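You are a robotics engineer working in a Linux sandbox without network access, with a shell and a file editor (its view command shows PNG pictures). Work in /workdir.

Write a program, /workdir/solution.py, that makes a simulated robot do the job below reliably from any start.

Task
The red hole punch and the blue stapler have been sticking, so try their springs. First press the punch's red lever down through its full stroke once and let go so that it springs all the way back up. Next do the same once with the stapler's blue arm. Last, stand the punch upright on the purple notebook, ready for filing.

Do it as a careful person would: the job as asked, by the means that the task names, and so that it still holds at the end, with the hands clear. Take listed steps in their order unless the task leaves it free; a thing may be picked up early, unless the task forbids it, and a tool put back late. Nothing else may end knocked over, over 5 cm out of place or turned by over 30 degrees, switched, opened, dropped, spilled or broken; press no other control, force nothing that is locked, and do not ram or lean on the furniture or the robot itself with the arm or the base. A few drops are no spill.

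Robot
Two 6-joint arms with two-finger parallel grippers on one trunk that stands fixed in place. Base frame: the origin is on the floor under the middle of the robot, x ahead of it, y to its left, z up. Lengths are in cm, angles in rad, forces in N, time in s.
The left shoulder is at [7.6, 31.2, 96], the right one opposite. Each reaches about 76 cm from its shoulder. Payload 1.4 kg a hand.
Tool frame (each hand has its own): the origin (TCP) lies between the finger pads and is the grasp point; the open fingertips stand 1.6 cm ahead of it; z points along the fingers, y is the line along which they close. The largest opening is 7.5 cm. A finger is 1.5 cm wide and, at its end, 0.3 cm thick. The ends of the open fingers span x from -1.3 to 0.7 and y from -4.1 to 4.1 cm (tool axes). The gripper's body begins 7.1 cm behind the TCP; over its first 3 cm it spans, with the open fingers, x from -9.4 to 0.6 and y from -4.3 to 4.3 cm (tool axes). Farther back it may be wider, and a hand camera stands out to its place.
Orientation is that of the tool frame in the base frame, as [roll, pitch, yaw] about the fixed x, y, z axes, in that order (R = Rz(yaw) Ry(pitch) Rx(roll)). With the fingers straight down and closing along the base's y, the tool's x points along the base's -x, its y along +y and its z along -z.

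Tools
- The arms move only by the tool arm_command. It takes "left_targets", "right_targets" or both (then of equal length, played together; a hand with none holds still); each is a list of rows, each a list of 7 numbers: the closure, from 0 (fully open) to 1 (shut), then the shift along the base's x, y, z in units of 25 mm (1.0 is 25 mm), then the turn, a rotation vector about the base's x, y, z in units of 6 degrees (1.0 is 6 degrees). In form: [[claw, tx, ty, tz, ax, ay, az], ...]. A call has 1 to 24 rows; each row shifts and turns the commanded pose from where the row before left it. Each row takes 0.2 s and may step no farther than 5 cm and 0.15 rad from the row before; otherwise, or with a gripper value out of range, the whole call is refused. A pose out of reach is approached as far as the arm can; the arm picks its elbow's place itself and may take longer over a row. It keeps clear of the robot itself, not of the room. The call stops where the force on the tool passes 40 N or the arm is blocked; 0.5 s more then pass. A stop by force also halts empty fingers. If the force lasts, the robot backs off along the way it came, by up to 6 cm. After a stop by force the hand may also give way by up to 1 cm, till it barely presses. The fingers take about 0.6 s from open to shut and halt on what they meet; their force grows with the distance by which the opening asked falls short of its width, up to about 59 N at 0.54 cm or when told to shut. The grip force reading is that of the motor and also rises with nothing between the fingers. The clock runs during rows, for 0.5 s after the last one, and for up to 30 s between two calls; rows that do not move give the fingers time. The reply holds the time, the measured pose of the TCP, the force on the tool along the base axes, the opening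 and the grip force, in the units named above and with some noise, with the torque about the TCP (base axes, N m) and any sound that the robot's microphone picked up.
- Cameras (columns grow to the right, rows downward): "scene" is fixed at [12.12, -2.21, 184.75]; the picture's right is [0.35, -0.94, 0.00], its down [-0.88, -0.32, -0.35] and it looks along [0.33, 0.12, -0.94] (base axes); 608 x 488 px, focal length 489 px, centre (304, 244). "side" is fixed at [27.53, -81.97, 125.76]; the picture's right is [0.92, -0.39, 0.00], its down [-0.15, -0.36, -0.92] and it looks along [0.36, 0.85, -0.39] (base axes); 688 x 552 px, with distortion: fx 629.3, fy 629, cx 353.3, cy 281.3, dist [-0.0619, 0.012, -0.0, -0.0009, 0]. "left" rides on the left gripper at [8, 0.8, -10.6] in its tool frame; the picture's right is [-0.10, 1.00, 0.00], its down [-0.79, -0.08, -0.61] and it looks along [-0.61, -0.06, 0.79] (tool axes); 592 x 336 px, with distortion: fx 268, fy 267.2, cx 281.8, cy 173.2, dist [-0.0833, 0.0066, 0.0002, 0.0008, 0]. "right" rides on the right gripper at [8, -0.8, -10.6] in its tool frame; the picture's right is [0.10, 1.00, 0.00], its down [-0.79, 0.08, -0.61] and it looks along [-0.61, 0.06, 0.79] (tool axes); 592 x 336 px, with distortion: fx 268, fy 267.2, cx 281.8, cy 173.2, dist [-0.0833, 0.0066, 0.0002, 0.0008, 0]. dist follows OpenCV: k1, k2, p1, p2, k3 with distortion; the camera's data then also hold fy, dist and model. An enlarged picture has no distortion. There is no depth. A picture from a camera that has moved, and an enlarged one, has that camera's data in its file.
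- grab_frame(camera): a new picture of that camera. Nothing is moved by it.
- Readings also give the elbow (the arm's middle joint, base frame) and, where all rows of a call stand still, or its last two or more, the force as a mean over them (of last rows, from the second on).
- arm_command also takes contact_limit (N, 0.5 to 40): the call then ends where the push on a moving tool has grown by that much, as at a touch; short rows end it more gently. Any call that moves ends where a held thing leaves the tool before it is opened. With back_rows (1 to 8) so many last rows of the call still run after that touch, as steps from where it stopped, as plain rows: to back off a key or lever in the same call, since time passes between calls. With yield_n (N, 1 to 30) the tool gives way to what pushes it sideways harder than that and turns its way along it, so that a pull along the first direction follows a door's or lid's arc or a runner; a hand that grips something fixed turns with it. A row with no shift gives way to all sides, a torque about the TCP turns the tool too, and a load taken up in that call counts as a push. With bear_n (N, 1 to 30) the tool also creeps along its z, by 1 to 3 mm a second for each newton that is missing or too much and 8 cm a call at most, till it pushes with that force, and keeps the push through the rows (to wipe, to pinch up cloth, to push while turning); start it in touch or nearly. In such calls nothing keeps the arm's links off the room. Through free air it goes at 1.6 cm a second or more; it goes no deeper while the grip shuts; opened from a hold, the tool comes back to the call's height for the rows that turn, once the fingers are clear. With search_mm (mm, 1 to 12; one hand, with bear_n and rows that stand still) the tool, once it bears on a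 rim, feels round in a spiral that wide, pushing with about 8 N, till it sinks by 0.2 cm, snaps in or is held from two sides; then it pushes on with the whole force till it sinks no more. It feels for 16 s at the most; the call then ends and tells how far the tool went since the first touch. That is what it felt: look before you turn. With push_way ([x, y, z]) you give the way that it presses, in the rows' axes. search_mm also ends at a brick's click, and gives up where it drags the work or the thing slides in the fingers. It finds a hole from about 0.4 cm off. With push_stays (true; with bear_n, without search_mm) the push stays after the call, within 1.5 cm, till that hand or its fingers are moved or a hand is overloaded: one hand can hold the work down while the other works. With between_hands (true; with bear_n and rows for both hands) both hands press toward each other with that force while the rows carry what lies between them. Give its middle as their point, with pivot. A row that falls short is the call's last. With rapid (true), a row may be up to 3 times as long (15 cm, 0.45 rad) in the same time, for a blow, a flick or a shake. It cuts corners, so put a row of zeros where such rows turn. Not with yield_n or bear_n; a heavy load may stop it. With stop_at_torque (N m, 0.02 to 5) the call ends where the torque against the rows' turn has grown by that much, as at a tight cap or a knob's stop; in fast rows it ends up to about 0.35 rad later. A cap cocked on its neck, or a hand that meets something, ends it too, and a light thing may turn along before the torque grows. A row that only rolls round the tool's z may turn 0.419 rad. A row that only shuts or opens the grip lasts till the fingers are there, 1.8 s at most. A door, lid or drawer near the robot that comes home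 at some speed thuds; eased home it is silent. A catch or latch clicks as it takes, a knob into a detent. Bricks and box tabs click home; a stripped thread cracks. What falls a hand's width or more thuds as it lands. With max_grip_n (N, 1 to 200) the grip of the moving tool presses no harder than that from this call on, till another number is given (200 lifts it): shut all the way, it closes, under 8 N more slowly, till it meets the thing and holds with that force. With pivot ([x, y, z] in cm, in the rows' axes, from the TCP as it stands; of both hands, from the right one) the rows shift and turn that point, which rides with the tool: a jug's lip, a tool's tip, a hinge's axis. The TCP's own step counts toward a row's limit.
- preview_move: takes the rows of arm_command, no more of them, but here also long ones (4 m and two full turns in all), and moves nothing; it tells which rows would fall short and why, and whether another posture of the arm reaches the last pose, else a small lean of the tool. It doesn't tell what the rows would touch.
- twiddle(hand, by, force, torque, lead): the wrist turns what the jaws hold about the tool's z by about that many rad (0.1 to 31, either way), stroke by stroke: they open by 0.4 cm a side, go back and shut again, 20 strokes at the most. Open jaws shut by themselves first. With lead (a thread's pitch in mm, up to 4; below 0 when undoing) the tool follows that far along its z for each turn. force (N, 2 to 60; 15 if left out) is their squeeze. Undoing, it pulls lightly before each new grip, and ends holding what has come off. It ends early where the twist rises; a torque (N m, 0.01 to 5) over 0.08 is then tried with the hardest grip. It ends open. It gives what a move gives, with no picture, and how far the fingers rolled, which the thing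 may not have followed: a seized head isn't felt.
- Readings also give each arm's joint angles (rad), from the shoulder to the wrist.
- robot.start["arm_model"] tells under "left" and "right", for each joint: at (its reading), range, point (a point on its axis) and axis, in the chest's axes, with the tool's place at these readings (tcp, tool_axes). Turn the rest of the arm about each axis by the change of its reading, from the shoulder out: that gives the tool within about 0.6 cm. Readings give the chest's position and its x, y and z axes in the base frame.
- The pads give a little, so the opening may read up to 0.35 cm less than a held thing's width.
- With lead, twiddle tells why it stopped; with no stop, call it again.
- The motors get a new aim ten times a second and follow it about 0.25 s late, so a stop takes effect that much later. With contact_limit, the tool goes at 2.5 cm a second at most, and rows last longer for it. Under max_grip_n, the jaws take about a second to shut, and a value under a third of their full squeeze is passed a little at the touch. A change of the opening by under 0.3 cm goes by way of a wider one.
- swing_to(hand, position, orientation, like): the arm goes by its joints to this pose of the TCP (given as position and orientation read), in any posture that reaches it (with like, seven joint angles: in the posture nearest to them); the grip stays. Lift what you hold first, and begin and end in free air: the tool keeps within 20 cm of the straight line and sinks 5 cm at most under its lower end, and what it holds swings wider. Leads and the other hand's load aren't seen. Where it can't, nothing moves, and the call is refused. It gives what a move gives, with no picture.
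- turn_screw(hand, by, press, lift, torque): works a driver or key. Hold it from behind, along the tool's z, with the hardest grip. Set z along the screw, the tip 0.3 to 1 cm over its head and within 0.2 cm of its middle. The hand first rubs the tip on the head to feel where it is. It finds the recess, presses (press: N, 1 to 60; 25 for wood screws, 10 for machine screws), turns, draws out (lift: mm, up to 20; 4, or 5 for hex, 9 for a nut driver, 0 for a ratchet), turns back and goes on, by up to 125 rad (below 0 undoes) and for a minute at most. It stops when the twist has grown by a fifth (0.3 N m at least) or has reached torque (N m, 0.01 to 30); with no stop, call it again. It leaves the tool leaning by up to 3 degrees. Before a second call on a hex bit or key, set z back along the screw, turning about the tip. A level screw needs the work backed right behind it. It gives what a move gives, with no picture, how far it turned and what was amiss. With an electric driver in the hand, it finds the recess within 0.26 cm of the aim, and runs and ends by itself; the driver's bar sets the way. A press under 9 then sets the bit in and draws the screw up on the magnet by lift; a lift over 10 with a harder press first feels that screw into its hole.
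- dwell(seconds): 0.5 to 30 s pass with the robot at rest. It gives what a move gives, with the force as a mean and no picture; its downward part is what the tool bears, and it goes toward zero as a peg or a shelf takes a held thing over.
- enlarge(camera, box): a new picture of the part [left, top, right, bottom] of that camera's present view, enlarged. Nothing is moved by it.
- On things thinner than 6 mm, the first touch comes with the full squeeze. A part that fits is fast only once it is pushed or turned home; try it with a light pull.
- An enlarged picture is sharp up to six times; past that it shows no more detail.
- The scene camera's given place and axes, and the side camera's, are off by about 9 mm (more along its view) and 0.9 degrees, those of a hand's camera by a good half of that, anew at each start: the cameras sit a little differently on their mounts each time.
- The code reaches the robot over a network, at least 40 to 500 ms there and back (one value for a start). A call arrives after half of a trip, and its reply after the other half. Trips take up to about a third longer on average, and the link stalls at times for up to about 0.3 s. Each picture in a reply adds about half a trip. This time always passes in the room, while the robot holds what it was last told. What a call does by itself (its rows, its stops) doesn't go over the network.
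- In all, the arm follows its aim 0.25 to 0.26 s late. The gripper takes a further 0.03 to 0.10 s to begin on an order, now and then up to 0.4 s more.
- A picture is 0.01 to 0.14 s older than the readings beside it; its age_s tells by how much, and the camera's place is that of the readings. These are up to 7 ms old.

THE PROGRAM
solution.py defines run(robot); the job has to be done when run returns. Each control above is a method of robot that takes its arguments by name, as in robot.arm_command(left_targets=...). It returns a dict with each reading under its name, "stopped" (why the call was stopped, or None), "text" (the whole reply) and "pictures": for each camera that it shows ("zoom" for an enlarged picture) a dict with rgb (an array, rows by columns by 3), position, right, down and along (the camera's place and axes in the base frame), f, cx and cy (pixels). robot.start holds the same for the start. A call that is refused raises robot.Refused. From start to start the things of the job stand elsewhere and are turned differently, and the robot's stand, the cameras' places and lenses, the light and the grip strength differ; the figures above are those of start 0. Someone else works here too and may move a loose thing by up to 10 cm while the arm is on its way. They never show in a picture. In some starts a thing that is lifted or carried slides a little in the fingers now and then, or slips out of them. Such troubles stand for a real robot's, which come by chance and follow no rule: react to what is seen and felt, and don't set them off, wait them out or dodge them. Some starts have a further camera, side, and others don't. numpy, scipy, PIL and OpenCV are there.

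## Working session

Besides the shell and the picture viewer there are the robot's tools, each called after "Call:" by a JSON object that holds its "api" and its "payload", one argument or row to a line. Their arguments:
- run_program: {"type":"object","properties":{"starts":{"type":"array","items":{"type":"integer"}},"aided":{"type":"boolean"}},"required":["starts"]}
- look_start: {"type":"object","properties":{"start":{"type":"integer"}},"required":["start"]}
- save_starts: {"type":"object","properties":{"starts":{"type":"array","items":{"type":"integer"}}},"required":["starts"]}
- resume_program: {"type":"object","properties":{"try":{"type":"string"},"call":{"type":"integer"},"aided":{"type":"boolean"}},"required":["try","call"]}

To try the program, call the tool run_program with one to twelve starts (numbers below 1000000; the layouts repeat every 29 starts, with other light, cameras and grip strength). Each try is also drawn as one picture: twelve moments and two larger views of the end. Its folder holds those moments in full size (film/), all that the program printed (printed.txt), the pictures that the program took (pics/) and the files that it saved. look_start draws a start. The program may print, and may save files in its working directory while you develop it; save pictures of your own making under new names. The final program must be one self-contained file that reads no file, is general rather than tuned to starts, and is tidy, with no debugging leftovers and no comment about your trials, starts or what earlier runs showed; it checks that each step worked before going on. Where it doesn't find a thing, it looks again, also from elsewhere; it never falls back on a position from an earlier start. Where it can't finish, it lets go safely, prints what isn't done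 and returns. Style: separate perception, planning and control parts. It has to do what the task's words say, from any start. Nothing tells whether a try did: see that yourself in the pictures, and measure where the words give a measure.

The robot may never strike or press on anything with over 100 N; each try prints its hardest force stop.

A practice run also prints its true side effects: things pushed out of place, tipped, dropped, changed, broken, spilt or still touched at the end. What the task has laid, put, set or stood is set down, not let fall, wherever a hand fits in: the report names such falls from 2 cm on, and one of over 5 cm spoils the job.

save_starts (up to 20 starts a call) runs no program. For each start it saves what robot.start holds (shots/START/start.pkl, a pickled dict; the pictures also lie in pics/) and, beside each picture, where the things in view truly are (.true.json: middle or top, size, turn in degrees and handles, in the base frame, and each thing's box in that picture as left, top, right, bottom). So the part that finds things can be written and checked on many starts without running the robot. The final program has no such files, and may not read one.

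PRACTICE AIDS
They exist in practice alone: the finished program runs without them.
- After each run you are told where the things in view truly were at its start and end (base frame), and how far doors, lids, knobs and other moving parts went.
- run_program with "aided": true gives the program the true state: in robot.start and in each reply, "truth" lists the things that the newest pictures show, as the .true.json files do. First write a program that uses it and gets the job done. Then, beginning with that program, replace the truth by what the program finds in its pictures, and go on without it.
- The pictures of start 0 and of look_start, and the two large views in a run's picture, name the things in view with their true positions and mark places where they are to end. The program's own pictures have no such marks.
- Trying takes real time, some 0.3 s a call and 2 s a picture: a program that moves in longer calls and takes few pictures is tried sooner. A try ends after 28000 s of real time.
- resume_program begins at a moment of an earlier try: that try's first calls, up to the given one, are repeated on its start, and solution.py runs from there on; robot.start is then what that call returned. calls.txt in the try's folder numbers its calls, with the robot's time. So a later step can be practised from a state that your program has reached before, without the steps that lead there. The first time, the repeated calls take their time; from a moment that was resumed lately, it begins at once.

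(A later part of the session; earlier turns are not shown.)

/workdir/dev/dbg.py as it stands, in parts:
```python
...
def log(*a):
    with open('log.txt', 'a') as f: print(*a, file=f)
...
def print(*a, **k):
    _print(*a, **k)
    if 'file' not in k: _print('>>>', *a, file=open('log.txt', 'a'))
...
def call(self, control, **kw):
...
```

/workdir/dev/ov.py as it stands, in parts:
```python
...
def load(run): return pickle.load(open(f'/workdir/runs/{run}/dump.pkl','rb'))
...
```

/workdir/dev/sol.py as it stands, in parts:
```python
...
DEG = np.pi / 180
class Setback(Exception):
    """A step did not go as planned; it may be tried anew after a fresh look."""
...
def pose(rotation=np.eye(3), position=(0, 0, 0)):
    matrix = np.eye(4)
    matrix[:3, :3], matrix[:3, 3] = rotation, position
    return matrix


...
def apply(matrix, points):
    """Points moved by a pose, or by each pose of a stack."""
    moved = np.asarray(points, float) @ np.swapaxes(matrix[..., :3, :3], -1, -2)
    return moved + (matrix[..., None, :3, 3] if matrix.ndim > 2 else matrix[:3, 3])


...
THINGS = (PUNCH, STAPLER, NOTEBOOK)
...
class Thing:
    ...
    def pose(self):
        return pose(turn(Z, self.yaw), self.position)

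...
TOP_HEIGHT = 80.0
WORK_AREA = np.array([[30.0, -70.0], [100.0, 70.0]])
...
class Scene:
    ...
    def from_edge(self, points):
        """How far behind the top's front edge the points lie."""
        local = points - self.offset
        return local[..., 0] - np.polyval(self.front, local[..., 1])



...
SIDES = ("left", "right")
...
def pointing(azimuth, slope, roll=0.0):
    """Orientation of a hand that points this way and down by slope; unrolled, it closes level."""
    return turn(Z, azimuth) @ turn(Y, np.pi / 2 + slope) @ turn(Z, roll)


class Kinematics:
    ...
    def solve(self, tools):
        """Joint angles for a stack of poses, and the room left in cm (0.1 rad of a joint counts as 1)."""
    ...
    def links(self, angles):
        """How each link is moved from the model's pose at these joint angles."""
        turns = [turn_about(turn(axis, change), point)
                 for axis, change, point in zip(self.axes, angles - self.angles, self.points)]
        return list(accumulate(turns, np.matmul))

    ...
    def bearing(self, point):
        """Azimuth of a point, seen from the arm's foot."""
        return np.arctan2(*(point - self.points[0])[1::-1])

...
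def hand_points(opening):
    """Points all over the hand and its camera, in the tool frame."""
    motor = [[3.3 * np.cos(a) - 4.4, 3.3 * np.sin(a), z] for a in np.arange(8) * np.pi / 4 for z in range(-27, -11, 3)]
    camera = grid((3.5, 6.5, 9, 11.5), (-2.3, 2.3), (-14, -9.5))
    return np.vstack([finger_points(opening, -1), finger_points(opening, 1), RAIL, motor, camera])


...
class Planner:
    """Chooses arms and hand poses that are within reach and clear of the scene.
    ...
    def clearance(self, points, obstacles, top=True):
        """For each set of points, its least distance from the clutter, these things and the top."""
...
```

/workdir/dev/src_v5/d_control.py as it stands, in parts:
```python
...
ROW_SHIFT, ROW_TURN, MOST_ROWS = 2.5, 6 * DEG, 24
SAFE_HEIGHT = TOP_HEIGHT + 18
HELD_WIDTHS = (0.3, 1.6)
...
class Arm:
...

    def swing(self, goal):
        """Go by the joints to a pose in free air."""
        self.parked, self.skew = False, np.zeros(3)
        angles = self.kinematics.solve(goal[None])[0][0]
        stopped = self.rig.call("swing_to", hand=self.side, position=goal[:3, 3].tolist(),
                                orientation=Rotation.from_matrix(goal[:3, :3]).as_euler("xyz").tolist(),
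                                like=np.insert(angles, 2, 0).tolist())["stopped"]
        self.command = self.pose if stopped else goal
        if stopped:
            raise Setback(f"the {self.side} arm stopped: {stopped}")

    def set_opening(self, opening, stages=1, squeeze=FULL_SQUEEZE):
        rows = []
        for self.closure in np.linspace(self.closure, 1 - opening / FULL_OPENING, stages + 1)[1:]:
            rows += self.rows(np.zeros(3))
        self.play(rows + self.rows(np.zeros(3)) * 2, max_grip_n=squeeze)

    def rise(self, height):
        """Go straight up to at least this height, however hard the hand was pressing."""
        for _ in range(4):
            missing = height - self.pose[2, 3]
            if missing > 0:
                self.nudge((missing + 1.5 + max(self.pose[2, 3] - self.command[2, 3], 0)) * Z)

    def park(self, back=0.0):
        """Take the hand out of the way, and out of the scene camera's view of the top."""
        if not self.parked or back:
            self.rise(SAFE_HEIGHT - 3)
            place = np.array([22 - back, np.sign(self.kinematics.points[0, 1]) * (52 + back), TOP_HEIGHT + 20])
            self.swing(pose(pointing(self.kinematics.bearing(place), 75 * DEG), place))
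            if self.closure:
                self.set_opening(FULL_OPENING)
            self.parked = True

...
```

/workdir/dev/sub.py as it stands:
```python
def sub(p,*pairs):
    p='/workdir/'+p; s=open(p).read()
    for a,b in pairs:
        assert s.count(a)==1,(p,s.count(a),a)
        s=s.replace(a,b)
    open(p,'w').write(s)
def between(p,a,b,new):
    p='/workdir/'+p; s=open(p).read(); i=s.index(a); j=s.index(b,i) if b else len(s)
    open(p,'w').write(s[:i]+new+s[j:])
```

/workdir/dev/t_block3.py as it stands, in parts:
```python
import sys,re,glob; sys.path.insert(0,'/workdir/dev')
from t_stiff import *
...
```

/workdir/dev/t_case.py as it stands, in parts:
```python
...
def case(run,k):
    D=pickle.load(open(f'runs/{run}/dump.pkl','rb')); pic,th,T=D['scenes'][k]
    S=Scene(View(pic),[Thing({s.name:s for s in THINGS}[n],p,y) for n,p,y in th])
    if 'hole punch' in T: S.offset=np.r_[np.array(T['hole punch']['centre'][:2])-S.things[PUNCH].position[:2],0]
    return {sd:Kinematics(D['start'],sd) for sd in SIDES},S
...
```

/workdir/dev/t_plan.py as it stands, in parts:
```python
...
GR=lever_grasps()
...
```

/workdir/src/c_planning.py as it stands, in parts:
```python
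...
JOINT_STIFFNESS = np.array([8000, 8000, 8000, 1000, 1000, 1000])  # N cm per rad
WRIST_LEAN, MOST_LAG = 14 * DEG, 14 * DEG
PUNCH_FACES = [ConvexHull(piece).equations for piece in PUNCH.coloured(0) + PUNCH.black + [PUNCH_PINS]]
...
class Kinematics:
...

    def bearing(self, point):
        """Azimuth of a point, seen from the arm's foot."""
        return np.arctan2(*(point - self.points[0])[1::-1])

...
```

```bash
cd /workdir; cat dev/lg.sh dev/t_case.py dev/res.py dev/x7.py; ls runs/031_start157 runs/031_start157/film; sh dev/lg.sh 031_start157 40 80 230; cat runs/031_start157/calls.txt | sed -n 55,75p | cut -c1-250
```

```text
#!/bin/sh
# lg.sh RUN FROM TO : log lines between two call numbers
awk -v a=$2 -v b=$3 '{n=($1 ~ /^[0-9]+$/)?$1:(($1=="FIT"||$1=="SURVEY")?$2:n); if(n>=a && n<=b) print}' /workdir/runs/$1/log.txt | sed -E 's/ +/ /g; s/\[ /[/g; s/ \]/]/g; s/mount \[[^]]*\] //; s/-0\.0 -0\.0//' | cut -c1-${4:-170}
import sys; sys.path.insert(0,'dev')
from t_plan import *
def case(run,k):
    D=pickle.load(open(f'runs/{run}/dump.pkl','rb')); pic,th,T=D['scenes'][k]
    S=Scene(View(pic),[Thing({s.name:s for s in THINGS}[n],p,y) for n,p,y in th])
    if 'hole punch' in T: S.offset=np.r_[np.array(T['hole punch']['centre'][:2])-S.things[PUNCH].position[:2],0]
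    return {sd:Kinematics(D['start'],sd) for sd in SIDES},S
if __name__=='__main__':
    K,S=case('027_start89',1); P=Planner(K,GR,S,lambda:0); th=S[PUNCH]; print(th.position)
    hand=hand_points(0); hand=hand[hand[:,2]<-4]; bottom=apply(th.pose@PUNCH.swing(PUNCH.stroke),PUNCH.button); k=K['left']
    for slope in range(70,20,-5):
        for roll in (0,45,90,-45,-90,180):
            R=pointing(k.bearing(bottom),slope*DEG,roll*DEG); low=pose(R,bottom-R@FINGERTIP); T=np.array([low,shifted(low,HOVER*Z),lookout(th,R)])
            room=k.solve(T)[1]; pts=apply(T,hand)
            if room.min()>0: print(slope,roll,room,'clut',S.from_clutter(pts).min(-1),'things',P.clearance(pts,THINGS),'push',k.solve(k.pushing(low,22)[None])[1])

# ---- resume harness
import re as _re
def resumed(robot, runname, upto):
    D = pickle.load(open(f'/workdir/runs/{runname}/dump.pkl', 'rb'))
    now = dict(robot.start); merged = {**D['start'], **now, 'pictures': D['start']['pictures']}
    class Proxy:
        start = merged
        def __getattr__(self, k): return getattr(robot, k)
    px = Proxy(); px.start = D['start']; job = Job(px); job.rig.readings.update({k: v for k, v in now.items()})
    _D['n'] = upto; _D['start'] = D['start']; _D['truth'].update({t['name']: t for t in now.get('truth', [])})
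    for n, c, sd, kw, r, st in D['moves']:
        if n > upto: break
        arm = job.arms[sd]
        job.rig.readings.update({f'{sd}_{k}': v for k, v in r.items()})
        if c == 'swing_to': arm.command = pose(Rotation.from_euler('xyz', kw['orientation']).as_matrix(), kw['position'])
        else:
            for row in np.array(kw[sd + '_targets']):
                arm.command = pose(Rotation.from_rotvec(row[4:] * ROW_TURN).as_matrix() @ arm.command[:3, :3], arm.command[:3, 3] + row[1:4] * 2.5); arm.closure = row[0]
        if st: arm.command = arm.pose
    return job
def run(robot):
    try: experiment(robot)
    except Exception as e: log(traceback.format_exc()); _print("CRASH", repr(e))
    finally: _D.pop('pic', None); pickle.dump(_D, open('dump.pkl', 'wb'))

# ---- skip presses; first move must be an askew one
Job.press = lambda *a: None
_tr0 = Planner.transfer; _first = [True]
def _transfer(self, nearer=False):
    if not _first[0]: return _tr0(self, nearer)
    _first[0] = False; fwr = self.first_with_route
    self.first_with_route = lambda opts: fwr([o for o in opts if o[0] < np.inf and o[2].lays_askew(o[3])])
    self.grasps = [g for g in self.grasps if not g.wedged or FILTER(g)]
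    gc = self.grasp_costs; start = self.scene[PUNCH].pose
    self.grasp_costs = lambda sd, g, pl: gc(sd, g, pl) + (np.inf if len(pl) == 1 and not g.wedged and np.allclose(pl[0], start) else 0)
    return _tr0(self, nearer)
Planner.transfer = _transfer
FILTER = lambda g: abs(float(gname(g).split('/')[0][1:])) > 100
runs/031_start157:
calls.txt
dump.pkl
film
film.png
log.txt
pics
printed.txt
solution.py

runs/031_start157/film:
00_0s.png
01_6s.png
02_19s.png
03_31s.png
04_42s.png
05_55s.png
06_61s.png
07_72s.png
08_84s.png
09_98s.png
10_110s.png
11_116s.png
 40 l swing -> [44.4 26.35 96.78] F [1.7 2.3 3.3] w 7.49 sl16 P[52.7, 20.6, 81.9] y-174 t0  
FIT 41 hole punch [53.05 20.54 80.33] yaw -174.3 ang 0.0 skew [0.2 1.97 0.16] m 0.98 c 10 d [-0.22 -0.64 0.31] ERR [0.35 -0.06 0.33] -0.3
 42 l [0. 0. 0.] -> [44.36 26.33 96.77] F [-0.5 0.1 1.9] w 4.18 sl16 P[52.7, 20.6, 81.9] y-174 t0  
 43 l [-0.33 -0.75 -9.03] -> [44.01 25.71 87.58] F [0.6 1.7 2.8] w 4.18 sl14 P[52.7, 20.6, 81.9] y-174 t0  
FIT 44 hole punch [52.97 20.49 80.45] yaw -175.6 ang 0.0 skew [0.76 1.11 0.75] m 0.91 c 46 d [-0.08 -0.04 0.12] ERR [0.27 -0.11 0.45] -1.6
 45 l [2.49 -1.09 -0.03] -> [46.39 24.57 87.65] F [-4.7 -0.2 3.7] w 4.18 sl15 P[52.7, 20.6, 81.9] y-174 t0  
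FIT 46 hole punch [53.01 20.46 80.48] yaw -174.5 ang 0.0 skew [0.86 0.55 0.59] m 0.93 c 38 d [0.03 -0.04 0.03] ERR [0.31 -0.14 0.48] -0.5
 47 l [3.52 -1.64 -0.49] -> [49.8 22.78 87.27] F [-3.4 0.5 2.8] w 4.18 sl15 P[52.7, 20.6, 81.9] y-174 t0  
 48 l [0. 0. 0.] -> [50.29 22.55 88.01] F [-1.3 0.2 1.] w 0.94 sl14 P[52.8, 20.5, 82.6] y-173 t6 (far_down 2 side 6)  
 49 l [0.44 -0.34 6.69] -> [49.18 22.67 90.14] F [-2.3 0.5 -8.7] w 0.94 sl22 P[50.6, 20.9, 84.1] y-171 t17 (far_down 6 side 16)  
 50 l [0. 0. 0.] -> [49.18 22.65 90.15] F [-0.3 0.2 -7.4] w 0.94 sl22 P[50.6, 20.9, 84.1] y-171 t17 (far_down 6 side 16)  
 51 l [0.73 0.28 13.14] -> [50.72 22.75 102.44] F [-4.4 -1.9 -5.] w 0.94 sl6 P[53.6, 20.3, 97.0] y-174 t2 (far_down -1 side 1)  
 52 l [-0.81 0.18 0.85] -> [50.3 22.85 103.85] F [6.2 -0.3 -5.9] w 0.94 sl5 P[53.4, 20.4, 98.4] y-175 t2 (far_down -1 side -1)  
 53 l [5.65 -41.91 -1.02] -> [55.62 -18.61 101.24] F [-8.2 9.7 -4.4] w 0.94 sl7 P[58.7, -20.6, 94.7] y176 t7 (far_down 6 side -1)  
FIT 54 hole punch [58.28 -21.51 95.15] yaw 179.3 ang -0.0 skew [-4.99 3.41 2.23] m 0.95 c 37 d [-0.09 -0.06 0.45] ERR [-0.42 -0.91 2.95] 3.3
FIT 54 notebook [59.26 -22.32 80.17] yaw 98.8 ang -0.0 skew [3.87 1.52 0.66] m 1.00 c 2 d [0.46 -0.51 0.18] ERR [1.26 0.48 0.17] 0.8
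 55 l [0.94 -0.83 -8.68] -> [56.49 -19.25 91.6] F [-3.9 5.4 -0.7] w 0.94 sl6 P[59.6, -21.4, 85.1] y179 t2 (far_down 0 side 2)  
 56 l [0. 0. -0.8] -> [56.58 -19.34 91.19] F [-6.8 7. -0.4] w 0.94 sl6 P[59.7, -21.6, 84.8] y179 t2 (far_down -1 side 2)  
 57 l [0. 0. -0.8] -> [56.58 -19.38 90.86] F [-3.3 3.7 -0.5] w 0.94 sl5 P[59.8, -21.6, 84.5] y179 t1 (far_down 0 side 1)  
 58 l [0. 0. -0.8] -> [56.52 -19.36 89.92] F [-3.6 4.2 -0.8] w 0.94 sl6 P[59.7, -21.6, 83.5] y179 t1 (far_down -1 side 2)  
 59 l [0. 0. -0.8] -> [56.51 -19.36 89.66] F [-3.4 4.1 0.2] w 0.94 sl5 P[59.7, -21.6, 83.3] y179 t1 (far_down -1 side 1)  
 60 l [0. 0. -0.8] -> [56.48 -19.38 89.53] F [-6.7 7. 1.6] w 0.94 sl4 P[59.8, -21.7, 83.3] y179 t1 (far_down -2 side 0)  
 61 l [-0.38 0.58 -4.62] -> [56.52 -19.34 89.32] F [0.8 -1. 0.8] w 0.94 sl4 P[59.9, -21.7, 83.3] y179 t2 (far_down -1 side 0) 0.0 -0.0 
 62 l [0. 0. 0.] -> [56.51 -19.34 89.33] F [1.8 -1.7 -0.5] w 4.61 sl4 P[59.9, -21.7, 83.2] y179 t0  
 63 l [0.01 0. -0.31] -> [56.49 -19.36 89.31] F [0.1 0. 1.5] w 4.61 sl4 P[59.9, -21.7, 83.2] y179 t0  
 64 l [-5.68 3.09 3.33] -> [50.83 -16.15 91.27] F [3.8 -3.9 -2.8] w 4.61 sl5 P[59.8, -21.6, 83.2] y180 t0  
 65 l [0. 0. 5.23] -> [50.85 -16.07 96.93] F [2.7 -2. -2.7] w 4.61 sl4 P[59.8, -21.6, 83.2] y180 t0  
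 66 l swing -> [22.2 52.32 99.96] F [3.4 2.6 1.2] w 4.61 sl75 P[59.8, -21.6, 83.2] y180 t0  
 67 l [0. 0. 0.] -> [22.12 52.16 99.93] F [2.1 3.1 1.8] w 7.49 sl75 P[59.8, -21.6, 83.2] y180 t0  
SURVEY 69 hole punch [60.54 -21.27 81.3] y179 m0.96; stapler [59.59 10.34 80.] y-89 m0.95; notebook [58.67 -22.18 79.98] y99 m0.98; off [2.56 0.34 0.] front [0. 44.4]
>>> Done.
55 95.7 s arm_command
56 97.1 s arm_command
57 98.4 s arm_command
58 99.8 s arm_command
59 101.1 s arm_command
60 102.4 s arm_command
61 104.1 s arm_command
62 106.7 s arm_command
63 107.6 s arm_command
64 109.7 s arm_command
65 111.3 s arm_command
66 113.5 s swing_to
67 115.0 s arm_command
68 115.2 s grab_frame
69 115.7 s enlarge
```

```bash
cd /workdir; cp -r src dev/src_v6; cat dev/sub.py; cat > dev/t_swing2.py <<'EOF'
"""clearance of the hand along joint-linear swings in earlier runs, with lifted vias"""
import sys; sys.path.insert(0,'dev')
from t_case import *
def path(k,a,b,n=30): return np.array([k.links(a+(b-a)*s)[-1]@k.tool for s in np.linspace(0,1,n)])
LIFT=float(sys.argv[1])*DEG; PZ=float(sys.argv[2])
first=True
for pat in sys.argv[3:]:
  for d in sorted(glob.glob(f'runs/{pat}*'),key=lambda s:int(s.split('start')[1])):
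    run=d[5:]; D=pickle.load(open(d+'/dump.pkl','rb')); sv=[int(l.split()[1]) for l in open(d+'/log.txt') if l.startswith('SURVEY')]
    q={sd:np.delete(D['start'][sd+'_joint angles'],2) for sd in SIDES}; w={sd:7.5 for sd in SIDES}; out=[]; cache={}
    for n,c,sd,kw,r,st in D['moves']:
        q1=np.delete(r['joint angles'],2)
        if c=='swing_to':
            parking=kw['position'][0]<30
            j=[i for i,m in enumerate(sv) if m>n][:1] if parking else [i for i,m in enumerate(sv) if m<n][-1:]
            if j and n>3:
                if j[0] not in cache: cache[j[0]]=case(run,j[0])
                K,S=cache[j[0]] if not (run=='031_start157' and n==66) else case(run,1); k=K[sd]
                if first: print(k.limits); first=False
                place=np.array([22,np.sign(k.points[0,1])*52,PZ]); qp=k.solve(pose(pointing(k.bearing(place),75*DEG),place)[None])[0][0]
                end=q[sd] if parking else q1; up=end.copy(); up[1]=max(up[1]-LIFT,k.limits[1,0]+0.05)
                T=path(k,up,qp); P=Planner(K,GR,S,None); pts=apply(T,hand_points(round(w[sd],1)))
                cl=P.clearance(pts,THINGS); i=cl.argmin()
                over=S.from_edge(pts)>0; low=np.where(over,pts[...,2],200).min()
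                out.append(f"#{n}{sd[0]}{'p' if parking else ''} {cl.min():.1f}@{i} low{low:.0f}")
        q[sd]=q1; w[sd]=r['gripper_width']
    print(run,*out)
EOF
python3 dev/t_swing2.py 0 100 030 031; python3 dev/t_swing2.py 12 103 030 031
```

```text
def sub(p,*pairs):
    p='/workdir/'+p; s=open(p).read()
    for a,b in pairs:
        assert s.count(a)==1,(p,s.count(a),a)
        s=s.replace(a,b)
    open(p,'w').write(s)
def between(p,a,b,new):
    p='/workdir/'+p; s=open(p).read(); i=s.index(a); j=s.index(b,i) if b else len(s)
    open(p,'w').write(s[:i]+new+s[j:])
[[-2.6  3. ]
 [-1.5  2.1]
 [ 0.   3.1]
 [-1.5  1.5]
 [ 0.   3.1]
 [-2.1  2.1]]
030_start117 #6l 4.4@0 low92 #31lp 7.1@0 low94 #34l 6.3@0 low94 #55lp 5.9@0 low93 #58l 6.5@0 low94 #93lp 3.0@5 low90
030_start118 #6l 4.8@0 low92 #30lp 5.0@0 low92 #33l 4.8@1 low92 #54lp 7.1@0 low94
030_start119 #6l 7.8@0 low95 #30lp 6.7@2 low95 #33l 5.4@8 low94 #54lp 6.9@0 low94 #57l 4.4@2 low97 #84lp 2.6@9 low90 #88l 2.6@5 low93 #94lp 1.7@4 low92 #98l 2.5@5 low93 #123lp 1.8@5 low92
030_start123 #6l 2.6@0 low93 #32lp 2.0@0 low92 #35l 3.7@7 low92 #56lp 5.3@6 low94 #59l 0.9@5 low91 #88lp 2.6@7 low91 #92r 1.8@6 low92 #122rp 3.6@8 low91
030_start124 #6l 5.3@0 low93 #31lp 6.8@0 low94 #34l 7.0@3 low93 #57lp 7.8@2 low94 #60l 4.1@11 low91 #90lp 1.9@5 low92
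030_start126 #4rp 10.0@0 low102 #7l 5.2@0 low92 #31lp 6.9@0 low94 #34l 6.8@0 low93 #57lp 7.7@0 low94 #60l 4.3@6 low91 #89lp 1.7@4 low90
030_start128 #6l 7.4@5 low101 #18lp 8.2@0 low96 #22l 6.9@0 low95 #46lp 6.1@0 low94 #49l 6.2@0 low94 #71lp 7.3@0 low95 #74l 5.3@0 low96 #101lp 2.4@5 low91
030_start129 #6l 7.6@0 low95 #29lp 6.5@0 low94 #32l 6.2@0 low93 #54lp 4.9@0 low95 #57r 3.0@5 low93 #88rp 2.5@9 low92
031_start146 #6l 5.3@8 low92 #36lp 5.2@3 low96 #40r 2.1@6 low93 #73rp 3.0@8 low92
031_start147 #6l 2.8@1 low93 #35lp 4.1@3 low94 #38l 3.2@2 low98 #69lp 2.6@5 low92
031_start157 #6l 6.8@11 low200 #36lp 4.4@4 low95 #40l 3.7@7 low96 #66lp 2.4@5 low91
[[-2.6  3. ]
 [-1.5  2.1]
 [ 0.   3.1]
 [-1.5  1.5]
 [ 0.   3.1]
 [-2.1  2.1]]
030_start117 #6l 12.9@11 low100 #31lp 14.4@17 low102 #34l 12.6@1 low103 #55lp 12.4@1 low102 #58l 14.0@20 low102 #93lp 9.2@2 low100
030_start118 #6l 13.0@13 low101 #30lp 13.3@14 low101 #33l 13.6@0 low101 #54lp 14.1@0 low104
030_start119 #6l 14.8@20 low107 #30lp 11.7@10 low104 #33l 11.6@16 low103 #54lp 13.9@0 low103 #57l 9.2@13 low104 #84lp 8.0@9 low98 #88l 8.9@18 low99 #94lp 9.6@8 low99 #98l 11.0@8 low99 #123lp 8.5@18 low99
030_start123 #6l 11.7@9 low103 #32lp 11.1@8 low102 #35l 10.7@14 low101 #56lp 12.1@15 low104 #59l 8.0@10 low98 #88lp 7.6@10 low97 #92r 8.5@17 low99 #122rp 7.7@12 low98
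030_start124 #6l 14.3@11 low102 #31lp 14.7@21 low103 #34l 12.6@0 low102 #57lp 13.3@0 low103 #60l 10.0@17 low97 #90lp 11.2@8 low99
030_start126 #4rp 14.8@0 low200 #7l 13.7@8 low101 #31lp 14.8@22 low103 #34l 13.6@0 low102 #57lp 14.1@0 low103 #60l 11.2@14 low98 #89lp 9.3@2 low98
030_start128 #6l 11.5@11 low113 #18lp 15.9@17 low104 #22l 14.2@16 low103 #46lp 13.9@11 low102 #49l 13.4@0 low102 #71lp 14.2@0 low103 #74l 9.5@7 low103 #101lp 8.8@7 low97
030_start129 #6l 13.4@0 low103 #29lp 14.7@13 low102 #32l 12.6@0 low102 #54lp 13.1@6 low103 #57r 9.3@19 low100 #88rp 7.9@13 low98
031_start146 #6l 11.6@10 low99 #36lp 11.3@11 low103 #40r 9.1@18 low100 #73rp 8.9@14 low99
031_start147 #6l 11.2@10 low102 #35lp 10.7@9 low104 #38l 7.3@8 low200 #69lp 9.4@15 low100
031_start157 #6l 8.5@4 low200 #36lp 10.4@8 low101 #40l 9.1@15 low98 #66lp 8.8@8 low98
```

```bash
cd /workdir; cat > /tmp/e.py <<'EOF'
import sys; sys.path.insert(0,'/workdir/dev')
from sub import *
sub('src/c_planning.py',('''    def bearing(self, point):
        """Azimuth of a point, seen''','''    def lifted(self, tool):
        """Where the hand gets from this pose when the shoulder alone lifts the arm a little."""
        angles = self.solve(tool[None])[0][0]
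        angles[1] = max(angles[1] - SHOULDER_LIFT, self.limits[1, 0] + 0.1)
        return self.links(angles)[-1] @ self.tool

    def bearing(self, point):
        """Azimuth of a point, seen'''),
('WRIST_LEAN, MOST_LAG = 14 * DEG, 14 * DEG','WRIST_LEAN, MOST_LAG, SHOULDER_LIFT = 14 * DEG, 14 * DEG, 12 * DEG'))
between('src/d_control.py','    def swing(self, goal):','    def set_opening','''    def swing(self, goal):
        """Go by the joints to a pose in free air. The hand dips on such a way, so over the top it first goes high."""
        self.parked, self.skew = False, np.zeros(3)
        above = [self.kinematics.lifted(end) for end in (self.pose, goal) if end[0, 3] > WORK_AREA[0, 0]]
        for station in [*above, goal]:
            angles = self.kinematics.solve(station[None])[0][0]
            stopped = self.rig.call("swing_to", hand=self.side, position=station[:3, 3].tolist(),
                                    orientation=Rotation.from_matrix(station[:3, :3]).as_euler("xyz").tolist(),
                                    like=np.insert(angles, 2, 0).tolist())["stopped"]
            self.command = self.pose if stopped else station
            if stopped:
                raise Setback(f"the {self.side} arm stopped: {stopped}")

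''')
sub('src/d_control.py',('TOP_HEIGHT + 20])','TOP_HEIGHT + 23])'),('SAFE_HEIGHT = TOP_HEIGHT + 18','SAFE_HEIGHT = TOP_HEIGHT + 15'),('self.rise(SAFE_HEIGHT - 3)','self.rise(SAFE_HEIGHT)'))
EOF
python3 /tmp/e.py; grep -n SAFE_HEIGHT src/*; sh dev/build.sh dev/dbg.py; cat dev/sum.py; python3 - <<'EOF'
import sys; sys.path.insert(0,'dev')
from t_case import *
K,S=case('031_start157',1)
for sd in SIDES:
  k=K[sd]
  for back in (0,8):
    place=np.array([22-back,np.sign(k.points[0,1])*(52+back),103.]); print(k.solve(pose(pointing(k.bearing(place),75*DEG),place)[None]))
  T=pose(pointing(0,65*DEG),(36,0.6*k.points[0,1],102)); print(k.solve(np.array([T,k.lifted(T)])),k.lifted(T)[:3,3])
EOF
```

```text
src/d_control.py:6:SAFE_HEIGHT = TOP_HEIGHT + 15
src/d_control.py:176:            self.rise(SAFE_HEIGHT)
"""sum.py RUN... : short account of aided runs"""
import sys,re,pickle,glob
for pat in sys.argv[1:]:
  for d in sorted(glob.glob(f'/workdir/runs/{pat}*'),key=lambda s:int(s.split('start')[1])):
    L=open(d+'/log.txt').read().splitlines(); out=[]; prev=[0,0]; peak=[None,None]; tilt=0; fz=[0,0]
    for l in L:
        if l.startswith('PLAN'): out.append(re.sub(r'\s+',' ',l[5:]).replace('slope ','s').replace('y_z ',''))
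        elif l.startswith('>>>'): out.append(l[:110])
        elif l.startswith('Trace'): out.append('CRASH')
        m=re.match(r'\s+(\d+) [lr] .* F \[\s*(\S+)\s+(\S+)\s+(\S+)\s*\] w .* t(\d+)(?: \(.*?\))? *(\S*) *(\S*)(.*)',l)
        if m:
            try: a=[float(m[6]),float(m[7])]
            except ValueError: a=[0,0]
            for k,full in enumerate((16,9)):
                if a[k]>0.3*full:
                    if peak[k] is None or a[k]>peak[k][0]: peak[k]=(a[k],float(m[4]),m[1])
                    fz[k]=max(fz[k],float(m[4]))
                elif peak[k]: out.append(f"{'PS'[k]}{peak[k][0]}@{peak[k][1]}N/{fz[k]}#{peak[k][2]}"); peak[k]=None; fz[k]=0
            t=int(m[5])
            if t>=12: tilt=max(tilt,t)
            elif tilt: out.append(f'tilt{tilt}#{m[1]}'); tilt=0
            if 'block' in l: out.append(f'BLOCK#{m[1]}')
    print(d.split('/')[-1],' | '.join(out))
(array([[-0.9, -0.1,  1.7,  1.3,  1.6, -0. ]]), array([2.7]))
(array([[-1.3,  0.1,  1.5,  1.3,  1.6, -0. ]]), array([2.6]))
(array([[ 0.4, -0. ,  1.7,  1.1,  1.7,  0.4],
       [ 0.4, -0.2,  1.7,  1.1,  1.7,  0.4]]), array([4.7, 4.7])) [ 34.3  18.8 108.2]
(array([[-0.9, -0.1,  1.7,  1.3,  1.6, -0. ]]), array([2.7]))
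(array([[-1.3,  0.1,  1.5,  1.3,  1.6, -0. ]]), array([2.7]))
(array([[ 0.4, -0. ,  1.7,  1.1,  1.7,  0.4],
       [ 0.4, -0.2,  1.7,  1.1,  1.7,  0.4]]), array([4.8, 4.8])) [ 34.3 -18.8 108.2]
```

```bash
cd /workdir; cat > /tmp/e.py <<'EOF'
import sys; sys.path.insert(0,'/workdir/dev')
from sub import *
sub('src/c_planning.py',('''        angles[1] = max(angles[1] - SHOULDER_LIFT, self.limits[1, 0] + 0.1)
        return self.links(angles)[-1] @ self.tool
''','''        angles[1] -= SHOULDER_LIFT
        return self.links(np.clip(angles, *(self.limits + (0.1, -0.1)).T))[-1] @ self.tool
'''))
EOF
python3 /tmp/e.py; sh dev/build.sh dev/dbg.py; python3 - <<'EOF'
import sys; sys.path.insert(0,'dev')
from t_case import *
K,S=case('031_start157',1)
for sd in SIDES:
  k=K[sd]
  T=pose(pointing(0,65*DEG),(36,0.6*k.points[0,1],102)); print(k.solve(np.array([T,k.lifted(T)])),k.lifted(T)[:3,3])
EOF
```

```text
(array([[ 0.4, -0. ,  1.7,  1.1,  1.7,  0.4],
       [ 0.4, -0.2,  1.7,  1.1,  1.7,  0.4]]), array([4.7, 4.7])) [ 34.3  18.8 108.2]
(array([[ 0.4, -0. ,  1.7,  1.1,  1.7,  0.4],
       [ 0.4, -0.2,  1.7,  1.1,  1.7,  0.4]]), array([4.8, 4.8])) [ 34.3 -18.8 108.2]
```

Call:
{"api": "run_program", "payload": {
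  "starts": [175,176,177,179,181,182,184,186],
  "aided": true
}}

```text
start 175: the program ran to its end; ended at 209 s after 139 calls; force stops 1, the hardest at 40 N; side effects: none; picture: runs/032_start175/film.png
truly, at the start (base frame, cm): hole punch lever middle [62.8, 20.5, 85.8], turned to -0.0 degrees (shut 0.0, open 16.0); stapler arm middle [59.1, 10.0, 84.1], turned to -0.0 degrees (shut 0.0, open 9.0); hole punch middle [62.6, 21.5, 81.9], turned 10.0 degrees; notebook middle [60.7, -21.8, 80.6], turned 174.0 degrees; sponge middle [58.7, -40.0, 81.6]; mug middle [60.7, -3.0, 84.7], turned 150.0 degrees; spray bottle middle [76.7, -38.0, 93.5], turned -90.0 degrees; spray bottle trigger middle [76.7, -34.3, 102.5], turned to -0.0 degrees (shut 0.0, open 20.0); stapler middle [59.0, 10.0, 81.6], turned 0.0 degrees; tumbler middle [78.7, -10.0, 84.6], turned 0.0 degrees
truly, at the end (base frame, cm): hole punch lever middle [59.2, -21.6, 87.1], turned to -0.0 degrees (shut 0.0, open 16.0); stapler arm middle [59.1, 10.0, 84.1], turned to -0.0 degrees (shut 0.0, open 9.0); hole punch middle [60.2, -21.8, 83.2], turned -103.0 degrees; notebook middle [60.7, -21.8, 80.6], turned 174.0 degrees; sponge middle [58.7, -40.0, 81.6]
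truly, parts that move: hole punch lever turns from 0 (shut) to 16 (open) degrees: -0 at the start, -0 to 16 on the way, -0 at the end; stapler arm turns from 0 (shut) to 9 (open) degrees: -0 at the start, -0 to 9 on the way, -0 at the end; spray bottle trigger turns from 0 (shut) to 20 (open) degrees: -0 at the start, -0 to -0 on the way, -0 at the end; top sideboard drawer slides from 0 (shut) to 308 (open) mm: 0 at the start, 0 to 0 on the way, 0 at the end
Trying again: the left arm stopped: stopped in row 2 (left hand): the force on the tool passed its limit at 40 N (the readings are from after the stop); the commanded pose is now the measured one
Done.

start 176: the program ran to its end; ended at 152 s after 101 calls; force stops 0; side effects: none; picture: runs/032_start176/film.png
truly, at the start (base frame, cm): hole punch lever middle [67.4, 23.5, 85.8], turned to -0.0 degrees (shut 0.0, open 16.0); stapler arm middle [64.1, 10.0, 84.1], turned to -0.0 degrees (shut 0.0, open 9.0); hole punch middle [66.7, 22.7, 81.9], turned 137.0 degrees; notebook middle [65.5, -23.1, 80.6], turned 89.0 degrees; sponge middle [63.7, -40.0, 81.6]; mug middle [65.7, -3.0, 84.7], turned 150.0 degrees; spray bottle middle [81.7, -38.0, 93.5], turned -90.0 degrees; spray bottle trigger middle [81.7, -34.3, 102.5], turned to -0.0 degrees (shut 0.0, open 20.0)
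truly, at the end (base frame, cm): hole punch lever middle [63.7, -22.2, 87.1], turned to -0.0 degrees (shut 0.0, open 16.0); stapler arm middle [64.1, 10.0, 84.1], turned to -0.0 degrees (shut 0.0, open 9.0); hole punch middle [63.5, -23.2, 83.2], turned 166.0 degrees; notebook middle [65.5, -23.1, 80.6], turned 89.0 degrees
truly, parts that move: hole punch lever turns from 0 (shut) to 16 (open) degrees: -0 at the start, -0 to 16 on the way, -0 at the end; stapler arm turns from 0 (shut) to 9 (open) degrees: -0 at the start, -0 to 9 on the way, -0 at the end; spray bottle trigger turns from 0 (shut) to 20 (open) degrees: -0 at the start, -0 to -0 on the way, -0 at the end; top sideboard drawer slides from 0 (shut) to 308 (open) mm: 0 at the start, 0 to 0 on the way, 0 at the end
Done.

start 177: the program ran to its end; ended at 122 s after 99 calls; force stops 0; side effects: none; picture: runs/032_start177/film.png
truly, at the start (base frame, cm): hole punch lever middle [52.8, 27.8, 85.8], turned to -0.0 degrees (shut 0.0, open 16.0); stapler arm middle [59.1, 10.0, 84.1], turned to -0.0 degrees (shut 0.0, open 9.0); hole punch middle [53.4, 26.9, 81.9], turned -147.0 degrees; notebook middle [57.3, -21.0, 80.6], turned 101.0 degrees; sponge middle [58.7, -40.0, 81.6]; mug middle [60.7, -3.0, 84.7], turned 150.0 degrees; spray bottle middle [76.7, -38.0, 93.5], turned -90.0 degrees; spray bottle trigger middle [76.7, -34.3, 102.5], turned to -0.0 degrees (shut 0.0, open 20.0); tumbler middle [78.7, -10.0, 84.6], turned 0.0 degrees
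truly, at the end (base frame, cm): hole punch lever middle [56.9, -19.4, 87.1], turned to -0.0 degrees (shut 0.0, open 16.0); stapler arm middle [59.1, 10.0, 84.1], turned to -0.0 degrees (shut 0.0, open 9.0); hole punch middle [57.2, -20.4, 83.2], turned -161.0 degrees; notebook middle [57.4, -21.2, 80.6], turned 102.0 degrees; sponge middle [58.7, -40.0, 81.6]
truly, parts that move: hole punch lever turns from 0 (shut) to 16 (open) degrees: -0 at the start, -0 to 16 on the way, -0 at the end; stapler arm turns from 0 (shut) to 9 (open) degrees: -0 at the start, -0 to 9 on the way, -0 at the end; spray bottle trigger turns from 0 (shut) to 20 (open) degrees: -0 at the start, -0 to -0 on the way, -0 at the end; top sideboard drawer slides from 0 (shut) to 308 (open) mm: 0 at the start, 0 to 0 on the way, 0 at the end
Done.

start 179: the program ran to its end; ended at 123 s after 97 calls; force stops 0; side effects: none; picture: runs/032_start179/film.png
truly, at the start (base frame, cm): hole punch lever middle [61.0, 32.4, 85.8], turned to -0.0 degrees (shut 0.0, open 16.0); stapler arm middle [64.1, 15.0, 84.1], turned to -0.0 degrees (shut 0.0, open 9.0); hole punch middle [61.5, 31.5, 81.9], turned -152.0 degrees; notebook middle [61.0, -16.8, 80.6], turned -79.0 degrees; sponge middle [63.7, -35.0, 81.6]; mug middle [65.7, 2.0, 84.7], turned 150.0 degrees; spray bottle middle [81.7, -33.0, 93.5], turned -90.0 degrees; spray bottle trigger middle [81.7, -29.3, 102.5], turned to -0.0 degrees (shut 0.0, open 20.0)
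truly, at the end (base frame, cm): hole punch lever middle [61.4, -14.9, 87.1], turned to -0.0 degrees (shut 0.0, open 16.0); stapler arm middle [64.1, 15.0, 84.1], turned to -0.0 degrees (shut 0.0, open 9.0); hole punch middle [61.6, -16.0, 83.2], turned -167.0 degrees; notebook middle [61.0, -16.8, 80.6], turned -79.0 degrees
truly, parts that move: hole punch lever turns from 0 (shut) to 16 (open) degrees: -0 at the start, -0 to 16 on the way, -0 at the end; stapler arm turns from 0 (shut) to 9 (open) degrees: -0 at the start, -0 to 9 on the way, -0 at the end; spray bottle trigger turns from 0 (shut) to 20 (open) degrees: -0 at the start, -0 to -0 on the way, -0 at the end; top sideboard drawer slides from 0 (shut) to 308 (open) mm: 0 at the start, 0 to 0 on the way, 0 at the end
Done.

start 181: the program ran to its end; ended at 210 s after 137 calls; force stops 0; side effects: none; picture: runs/032_start181/film.png
truly, at the start (base frame, cm): hole punch lever middle [68.3, 25.0, 85.8], turned to -0.0 degrees (shut 0.0, open 16.0); stapler arm middle [64.1, 5.0, 84.1], turned to -0.0 degrees (shut 0.0, open 9.0); hole punch middle [69.2, 24.6, 81.9], turned -115.0 degrees; notebook middle [66.0, -27.0, 80.6], turned 0.0 degrees; sponge middle [63.7, -45.0, 81.6]; mug middle [65.7, -8.0, 84.7], turned 150.0 degrees; spray bottle middle [81.7, -43.0, 93.5], turned -90.0 degrees; stapler middle [64.0, 5.0, 81.6], turned 0.0 degrees
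truly, at the end (base frame, cm): hole punch lever middle [65.7, -26.2, 87.1], turned to -0.0 degrees (shut 0.0, open 16.0); stapler arm middle [64.1, 5.0, 84.1], turned to -0.0 degrees (shut 0.0, open 9.0); hole punch middle [65.9, -27.2, 83.2], turned -170.0 degrees; notebook middle [66.0, -27.0, 80.6], turned 0.0 degrees
truly, parts that move: hole punch lever turns from 0 (shut) to 16 (open) degrees: -0 at the start, -0 to 16 on the way, -0 at the end; stapler arm turns from 0 (shut) to 9 (open) degrees: -0 at the start, -0 to 9 on the way, -0 at the end; spray bottle trigger turns from 0 (shut) to 20 (open) degrees: -0 at the start, -0 to -0 on the way, -0 at the end; top sideboard drawer slides from 0 (shut) to 308 (open) mm: 0 at the start, 0 to 0 on the way, 0 at the end
Done.

start 182: the program ran to its end; ended at 155 s after 97 calls; force stops 0; side effects: none; picture: runs/032_start182/film.png
truly, at the start (base frame, cm): hole punch lever middle [62.5, 26.8, 85.8], turned to -0.0 degrees (shut 0.0, open 16.0); stapler arm middle [59.1, 10.0, 84.1], turned to -0.0 degrees (shut 0.0, open 9.0); hole punch middle [63.4, 27.3, 81.9], turned -61.0 degrees; notebook middle [55.2, -22.3, 80.6], turned 102.0 degrees; sponge middle [58.7, -40.0, 81.6]; mug middle [60.7, -3.0, 84.7], turned 150.0 degrees; spray bottle middle [76.7, -38.0, 93.5], turned -90.0 degrees; spray bottle trigger middle [76.7, -34.3, 102.5], turned to -0.0 degrees (shut 0.0, open 20.0); stapler middle [59.0, 10.0, 81.6], turned 0.0 degrees; tumbler middle [78.7, -10.0, 84.6], turned 0.0 degrees
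truly, at the end (base frame, cm): hole punch lever middle [54.3, -21.9, 87.1], turned to -0.0 degrees (shut 0.0, open 16.0); stapler arm middle [59.1, 10.0, 84.1], turned to -0.0 degrees (shut 0.0, open 9.0); hole punch middle [55.3, -22.1, 83.2], turned -102.0 degrees; notebook middle [55.2, -22.3, 80.6], turned 102.0 degrees; sponge middle [58.7, -40.0, 81.6]
truly, parts that move: hole punch lever turns from 0 (shut) to 16 (open) degrees: -0 at the start, -0 to 16 on the way, -0 at the end; stapler arm turns from 0 (shut) to 9 (open) degrees: -0 at the start, -0 to 9 on the way, -0 at the end; spray bottle trigger turns from 0 (shut) to 20 (open) degrees: -0 at the start, -0 to -0 on the way, -0 at the end; top sideboard drawer slides from 0 (shut) to 308 (open) mm: 0 at the start, 0 to 0 on the way, 0 at the end
Done.

start 184: the program ran to its end; ended at 202 s after 138 calls; force stops 0; side effects: none; picture: runs/032_start184/film.png
truly, at the start (base frame, cm): hole punch lever middle [66.6, 16.7, 85.8], turned to -0.0 degrees (shut 0.0, open 16.0); stapler arm middle [59.1, 5.0, 84.1], turned to -0.0 degrees (shut 0.0, open 9.0); hole punch middle [66.7, 17.7, 81.9], turned -7.0 degrees; notebook middle [59.8, -25.1, 80.6], turned 100.0 degrees; mug middle [60.7, -8.0, 84.7], turned 150.0 degrees
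truly, at the end (base frame, cm): hole punch lever middle [58.4, -25.4, 87.1], turned to -0.0 degrees (shut 0.0, open 16.0); stapler arm middle [59.1, 5.0, 84.1], turned to -0.0 degrees (shut 0.0, open 9.0); hole punch middle [59.4, -25.4, 83.2], turned -88.0 degrees; notebook middle [59.8, -25.1, 80.6], turned 100.0 degrees; sponge middle [58.7, -45.0, 81.6]
truly, parts that move: hole punch lever turns from 0 (shut) to 16 (open) degrees: -0 at the start, -0 to 16 on the way, -0 at the end; stapler arm turns from 0 (shut) to 9 (open) degrees: -0 at the start, -0 to 9 on the way, -0 at the end; top sideboard drawer slides from 0 (shut) to 308 (open) mm: 0 at the start, 0 to 0 on the way, 0 at the end; spray bottle trigger turns from 0 (shut) to 20 (open) degrees: -0 at the start, -0 to -0 on the way, -0 at the end
Done.

start 186: the program ran to its end; ended at 158 s after 110 calls; force stops 0; side effects: none; picture: runs/032_start186/film.png
truly, at the start (base frame, cm): hole punch lever middle [51.6, 25.4, 85.8], turned to -0.0 degrees (shut 0.0, open 16.0); stapler arm middle [59.1, 10.0, 84.1], turned to -0.0 degrees (shut 0.0, open 9.0); hole punch middle [51.4, 24.4, 81.9], turned 169.0 degrees; notebook middle [58.0, -22.8, 80.6], turned 98.0 degrees; sponge middle [58.7, -40.0, 81.6]; mug middle [60.7, -3.0, 84.7], turned 150.0 degrees; spray bottle middle [76.7, -38.0, 93.5], turned -90.0 degrees; stapler middle [59.0, 10.0, 81.6], turned 0.0 degrees; spray bottle trigger middle [76.7, -34.3, 102.5], turned to -0.0 degrees (shut 0.0, open 20.0); tumbler middle [78.7, -10.0, 84.6], turned 0.0 degrees
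truly, at the end (base frame, cm): hole punch lever middle [58.6, -19.6, 87.1], turned to -0.0 degrees (shut 0.0, open 16.0); stapler arm middle [59.1, 10.0, 84.1], turned to -0.0 degrees (shut 0.0, open 9.0); hole punch middle [58.7, -20.7, 83.2], turned -175.0 degrees; notebook middle [58.0, -22.8, 80.6], turned 98.0 degrees; sponge middle [58.7, -40.0, 81.6]
truly, parts that move: hole punch lever turns from 0 (shut) to 16 (open) degrees: -0 at the start, -0 to 16 on the way, -0 at the end; stapler arm turns from 0 (shut) to 9 (open) degrees: -0 at the start, -0 to 9 on the way, -0 at the end; spray bottle trigger turns from 0 (shut) to 20 (open) degrees: -0 at the start, -0 to -0 on the way, -0 at the end; top sideboard drawer slides from 0 (shut) to 308 (open) mm: 0 at the start, 0 to 0 on the way, 0 at the end
Trying again: the hole punch has been moved
Done.
```

```bash
cd /workdir; python3 dev/sum.py 032; grep -n "passed its limit" runs/032_start175/log.txt | cut -c1-200
```

```text
032_start175 left s60 0.00 x0 | P16.0@15.7N/16.5#26 | left s65 0.00 x0 | S9.0@6.8N/10.7#52 | left d-90/m55/u1.75 aside [54.36 25.48 80. ] yaw -15 h 9.8 | tilt51#97 | >>> Trying again: the left arm stopped: stopped in row 2 (left hand): the force on the tool passed its limit a | right d-15/m0/n2.2 final [ 60.69 -20.53 81.27] yaw -100 h 16.1 | >>> Done.
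032_start176 left s55 0.57 x0 | P16.0@13.5N/16.6#25 | left s55 0.00 x0 | S9.0@8.0N/12.2#51 | left d90/m45/n1.3 final [ 64.46 -22.82 81.32] yaw 170 h 16.2 | tilt46#77 | >>> Done.
032_start177 left s75 0.00 x0 | P16.0@13.7N/17.7#24 | left s65 0.00 x0 | S9.0@5.4N/11.3#50 | left d29/m0/n2.2 final [ 57.28 -20.51 81.3 ] yaw -160 h 16.1 | BLOCK#82 | >>> Done.
032_start179 left s65 0.00 x0 | P16.0@13.6N/15.8#23 | left s60 0.00 x0 | S9.0@8.1N/13.1#50 | left d59/m10/n2.2 final [ 61.73 -16.61 81.3 ] yaw -170 h 16.1 | tilt16#75 | >>> Done.
032_start181 left s60 0.50 x0 | P16.0@14.2N/18.2#26 | left s55 0.00 x0 | S9.0@5.0N/10.9#52 | left d44/m0/n2.2 aside [59.68 16.96 80. ] yaw -105 h 16.4 | right d44/m0/n2.2 final [ 65.58 -26.87 81.32] yaw -170 h 16.2 | >>> Done.
032_start182 left s60 0.00 x0 | P16.0@13.5N/16.2#24 | left s65 0.00 x0 | S9.0@9.2N/10.4#51 | left d-15/m0/u2.2 final [ 56.05 -21.9 81.33] yaw -100 h 16.2 | >>> Done.
032_start184 left s55 0.00 x-2 | P16.0@15.2N/18.5#24 | left s60 0.00 x0 | S9.0@6.2N/10.7#50 | left d-90/m35/n2.2 aside [55.12 18.2 80. ] yaw -30 h 14.5 | tilt38#92 | right d-15/m0/n2.2 final [ 60.27 -24.39 81.31] yaw -90 h 16.2 | >>> Done.
032_start186 left s80 0.00 x0 | >>> Trying again: the hole punch has been moved | left s70 0.00 x0 | P16.0@15.7N/17.1#38 | left s65 0.00 x0 | S9.0@6.3N/9.4#63 | left d90/m35/n2.2 final [ 57.98 -21.6 81.27] yaw 180 h 16.2 | tilt40#88 | >>> Done.
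98:  94 l [0. 0. 0.] -> [53.3  23.02 91.2 ] F [-12.    1.8  17. ] w 2.7 sl43 P[56.0, 22.9, 84.5] y-55 t23 (far_down 10 side -20) -0.0 -0.0 : the force on the tool passed its limit at 40 N (the reading
102:>>> Trying again: the left arm stopped: stopped in row 2 (left hand): the force on the tool passed its limit at 40 N (the readings are from after the stop); the commanded pose is now the measured 
```

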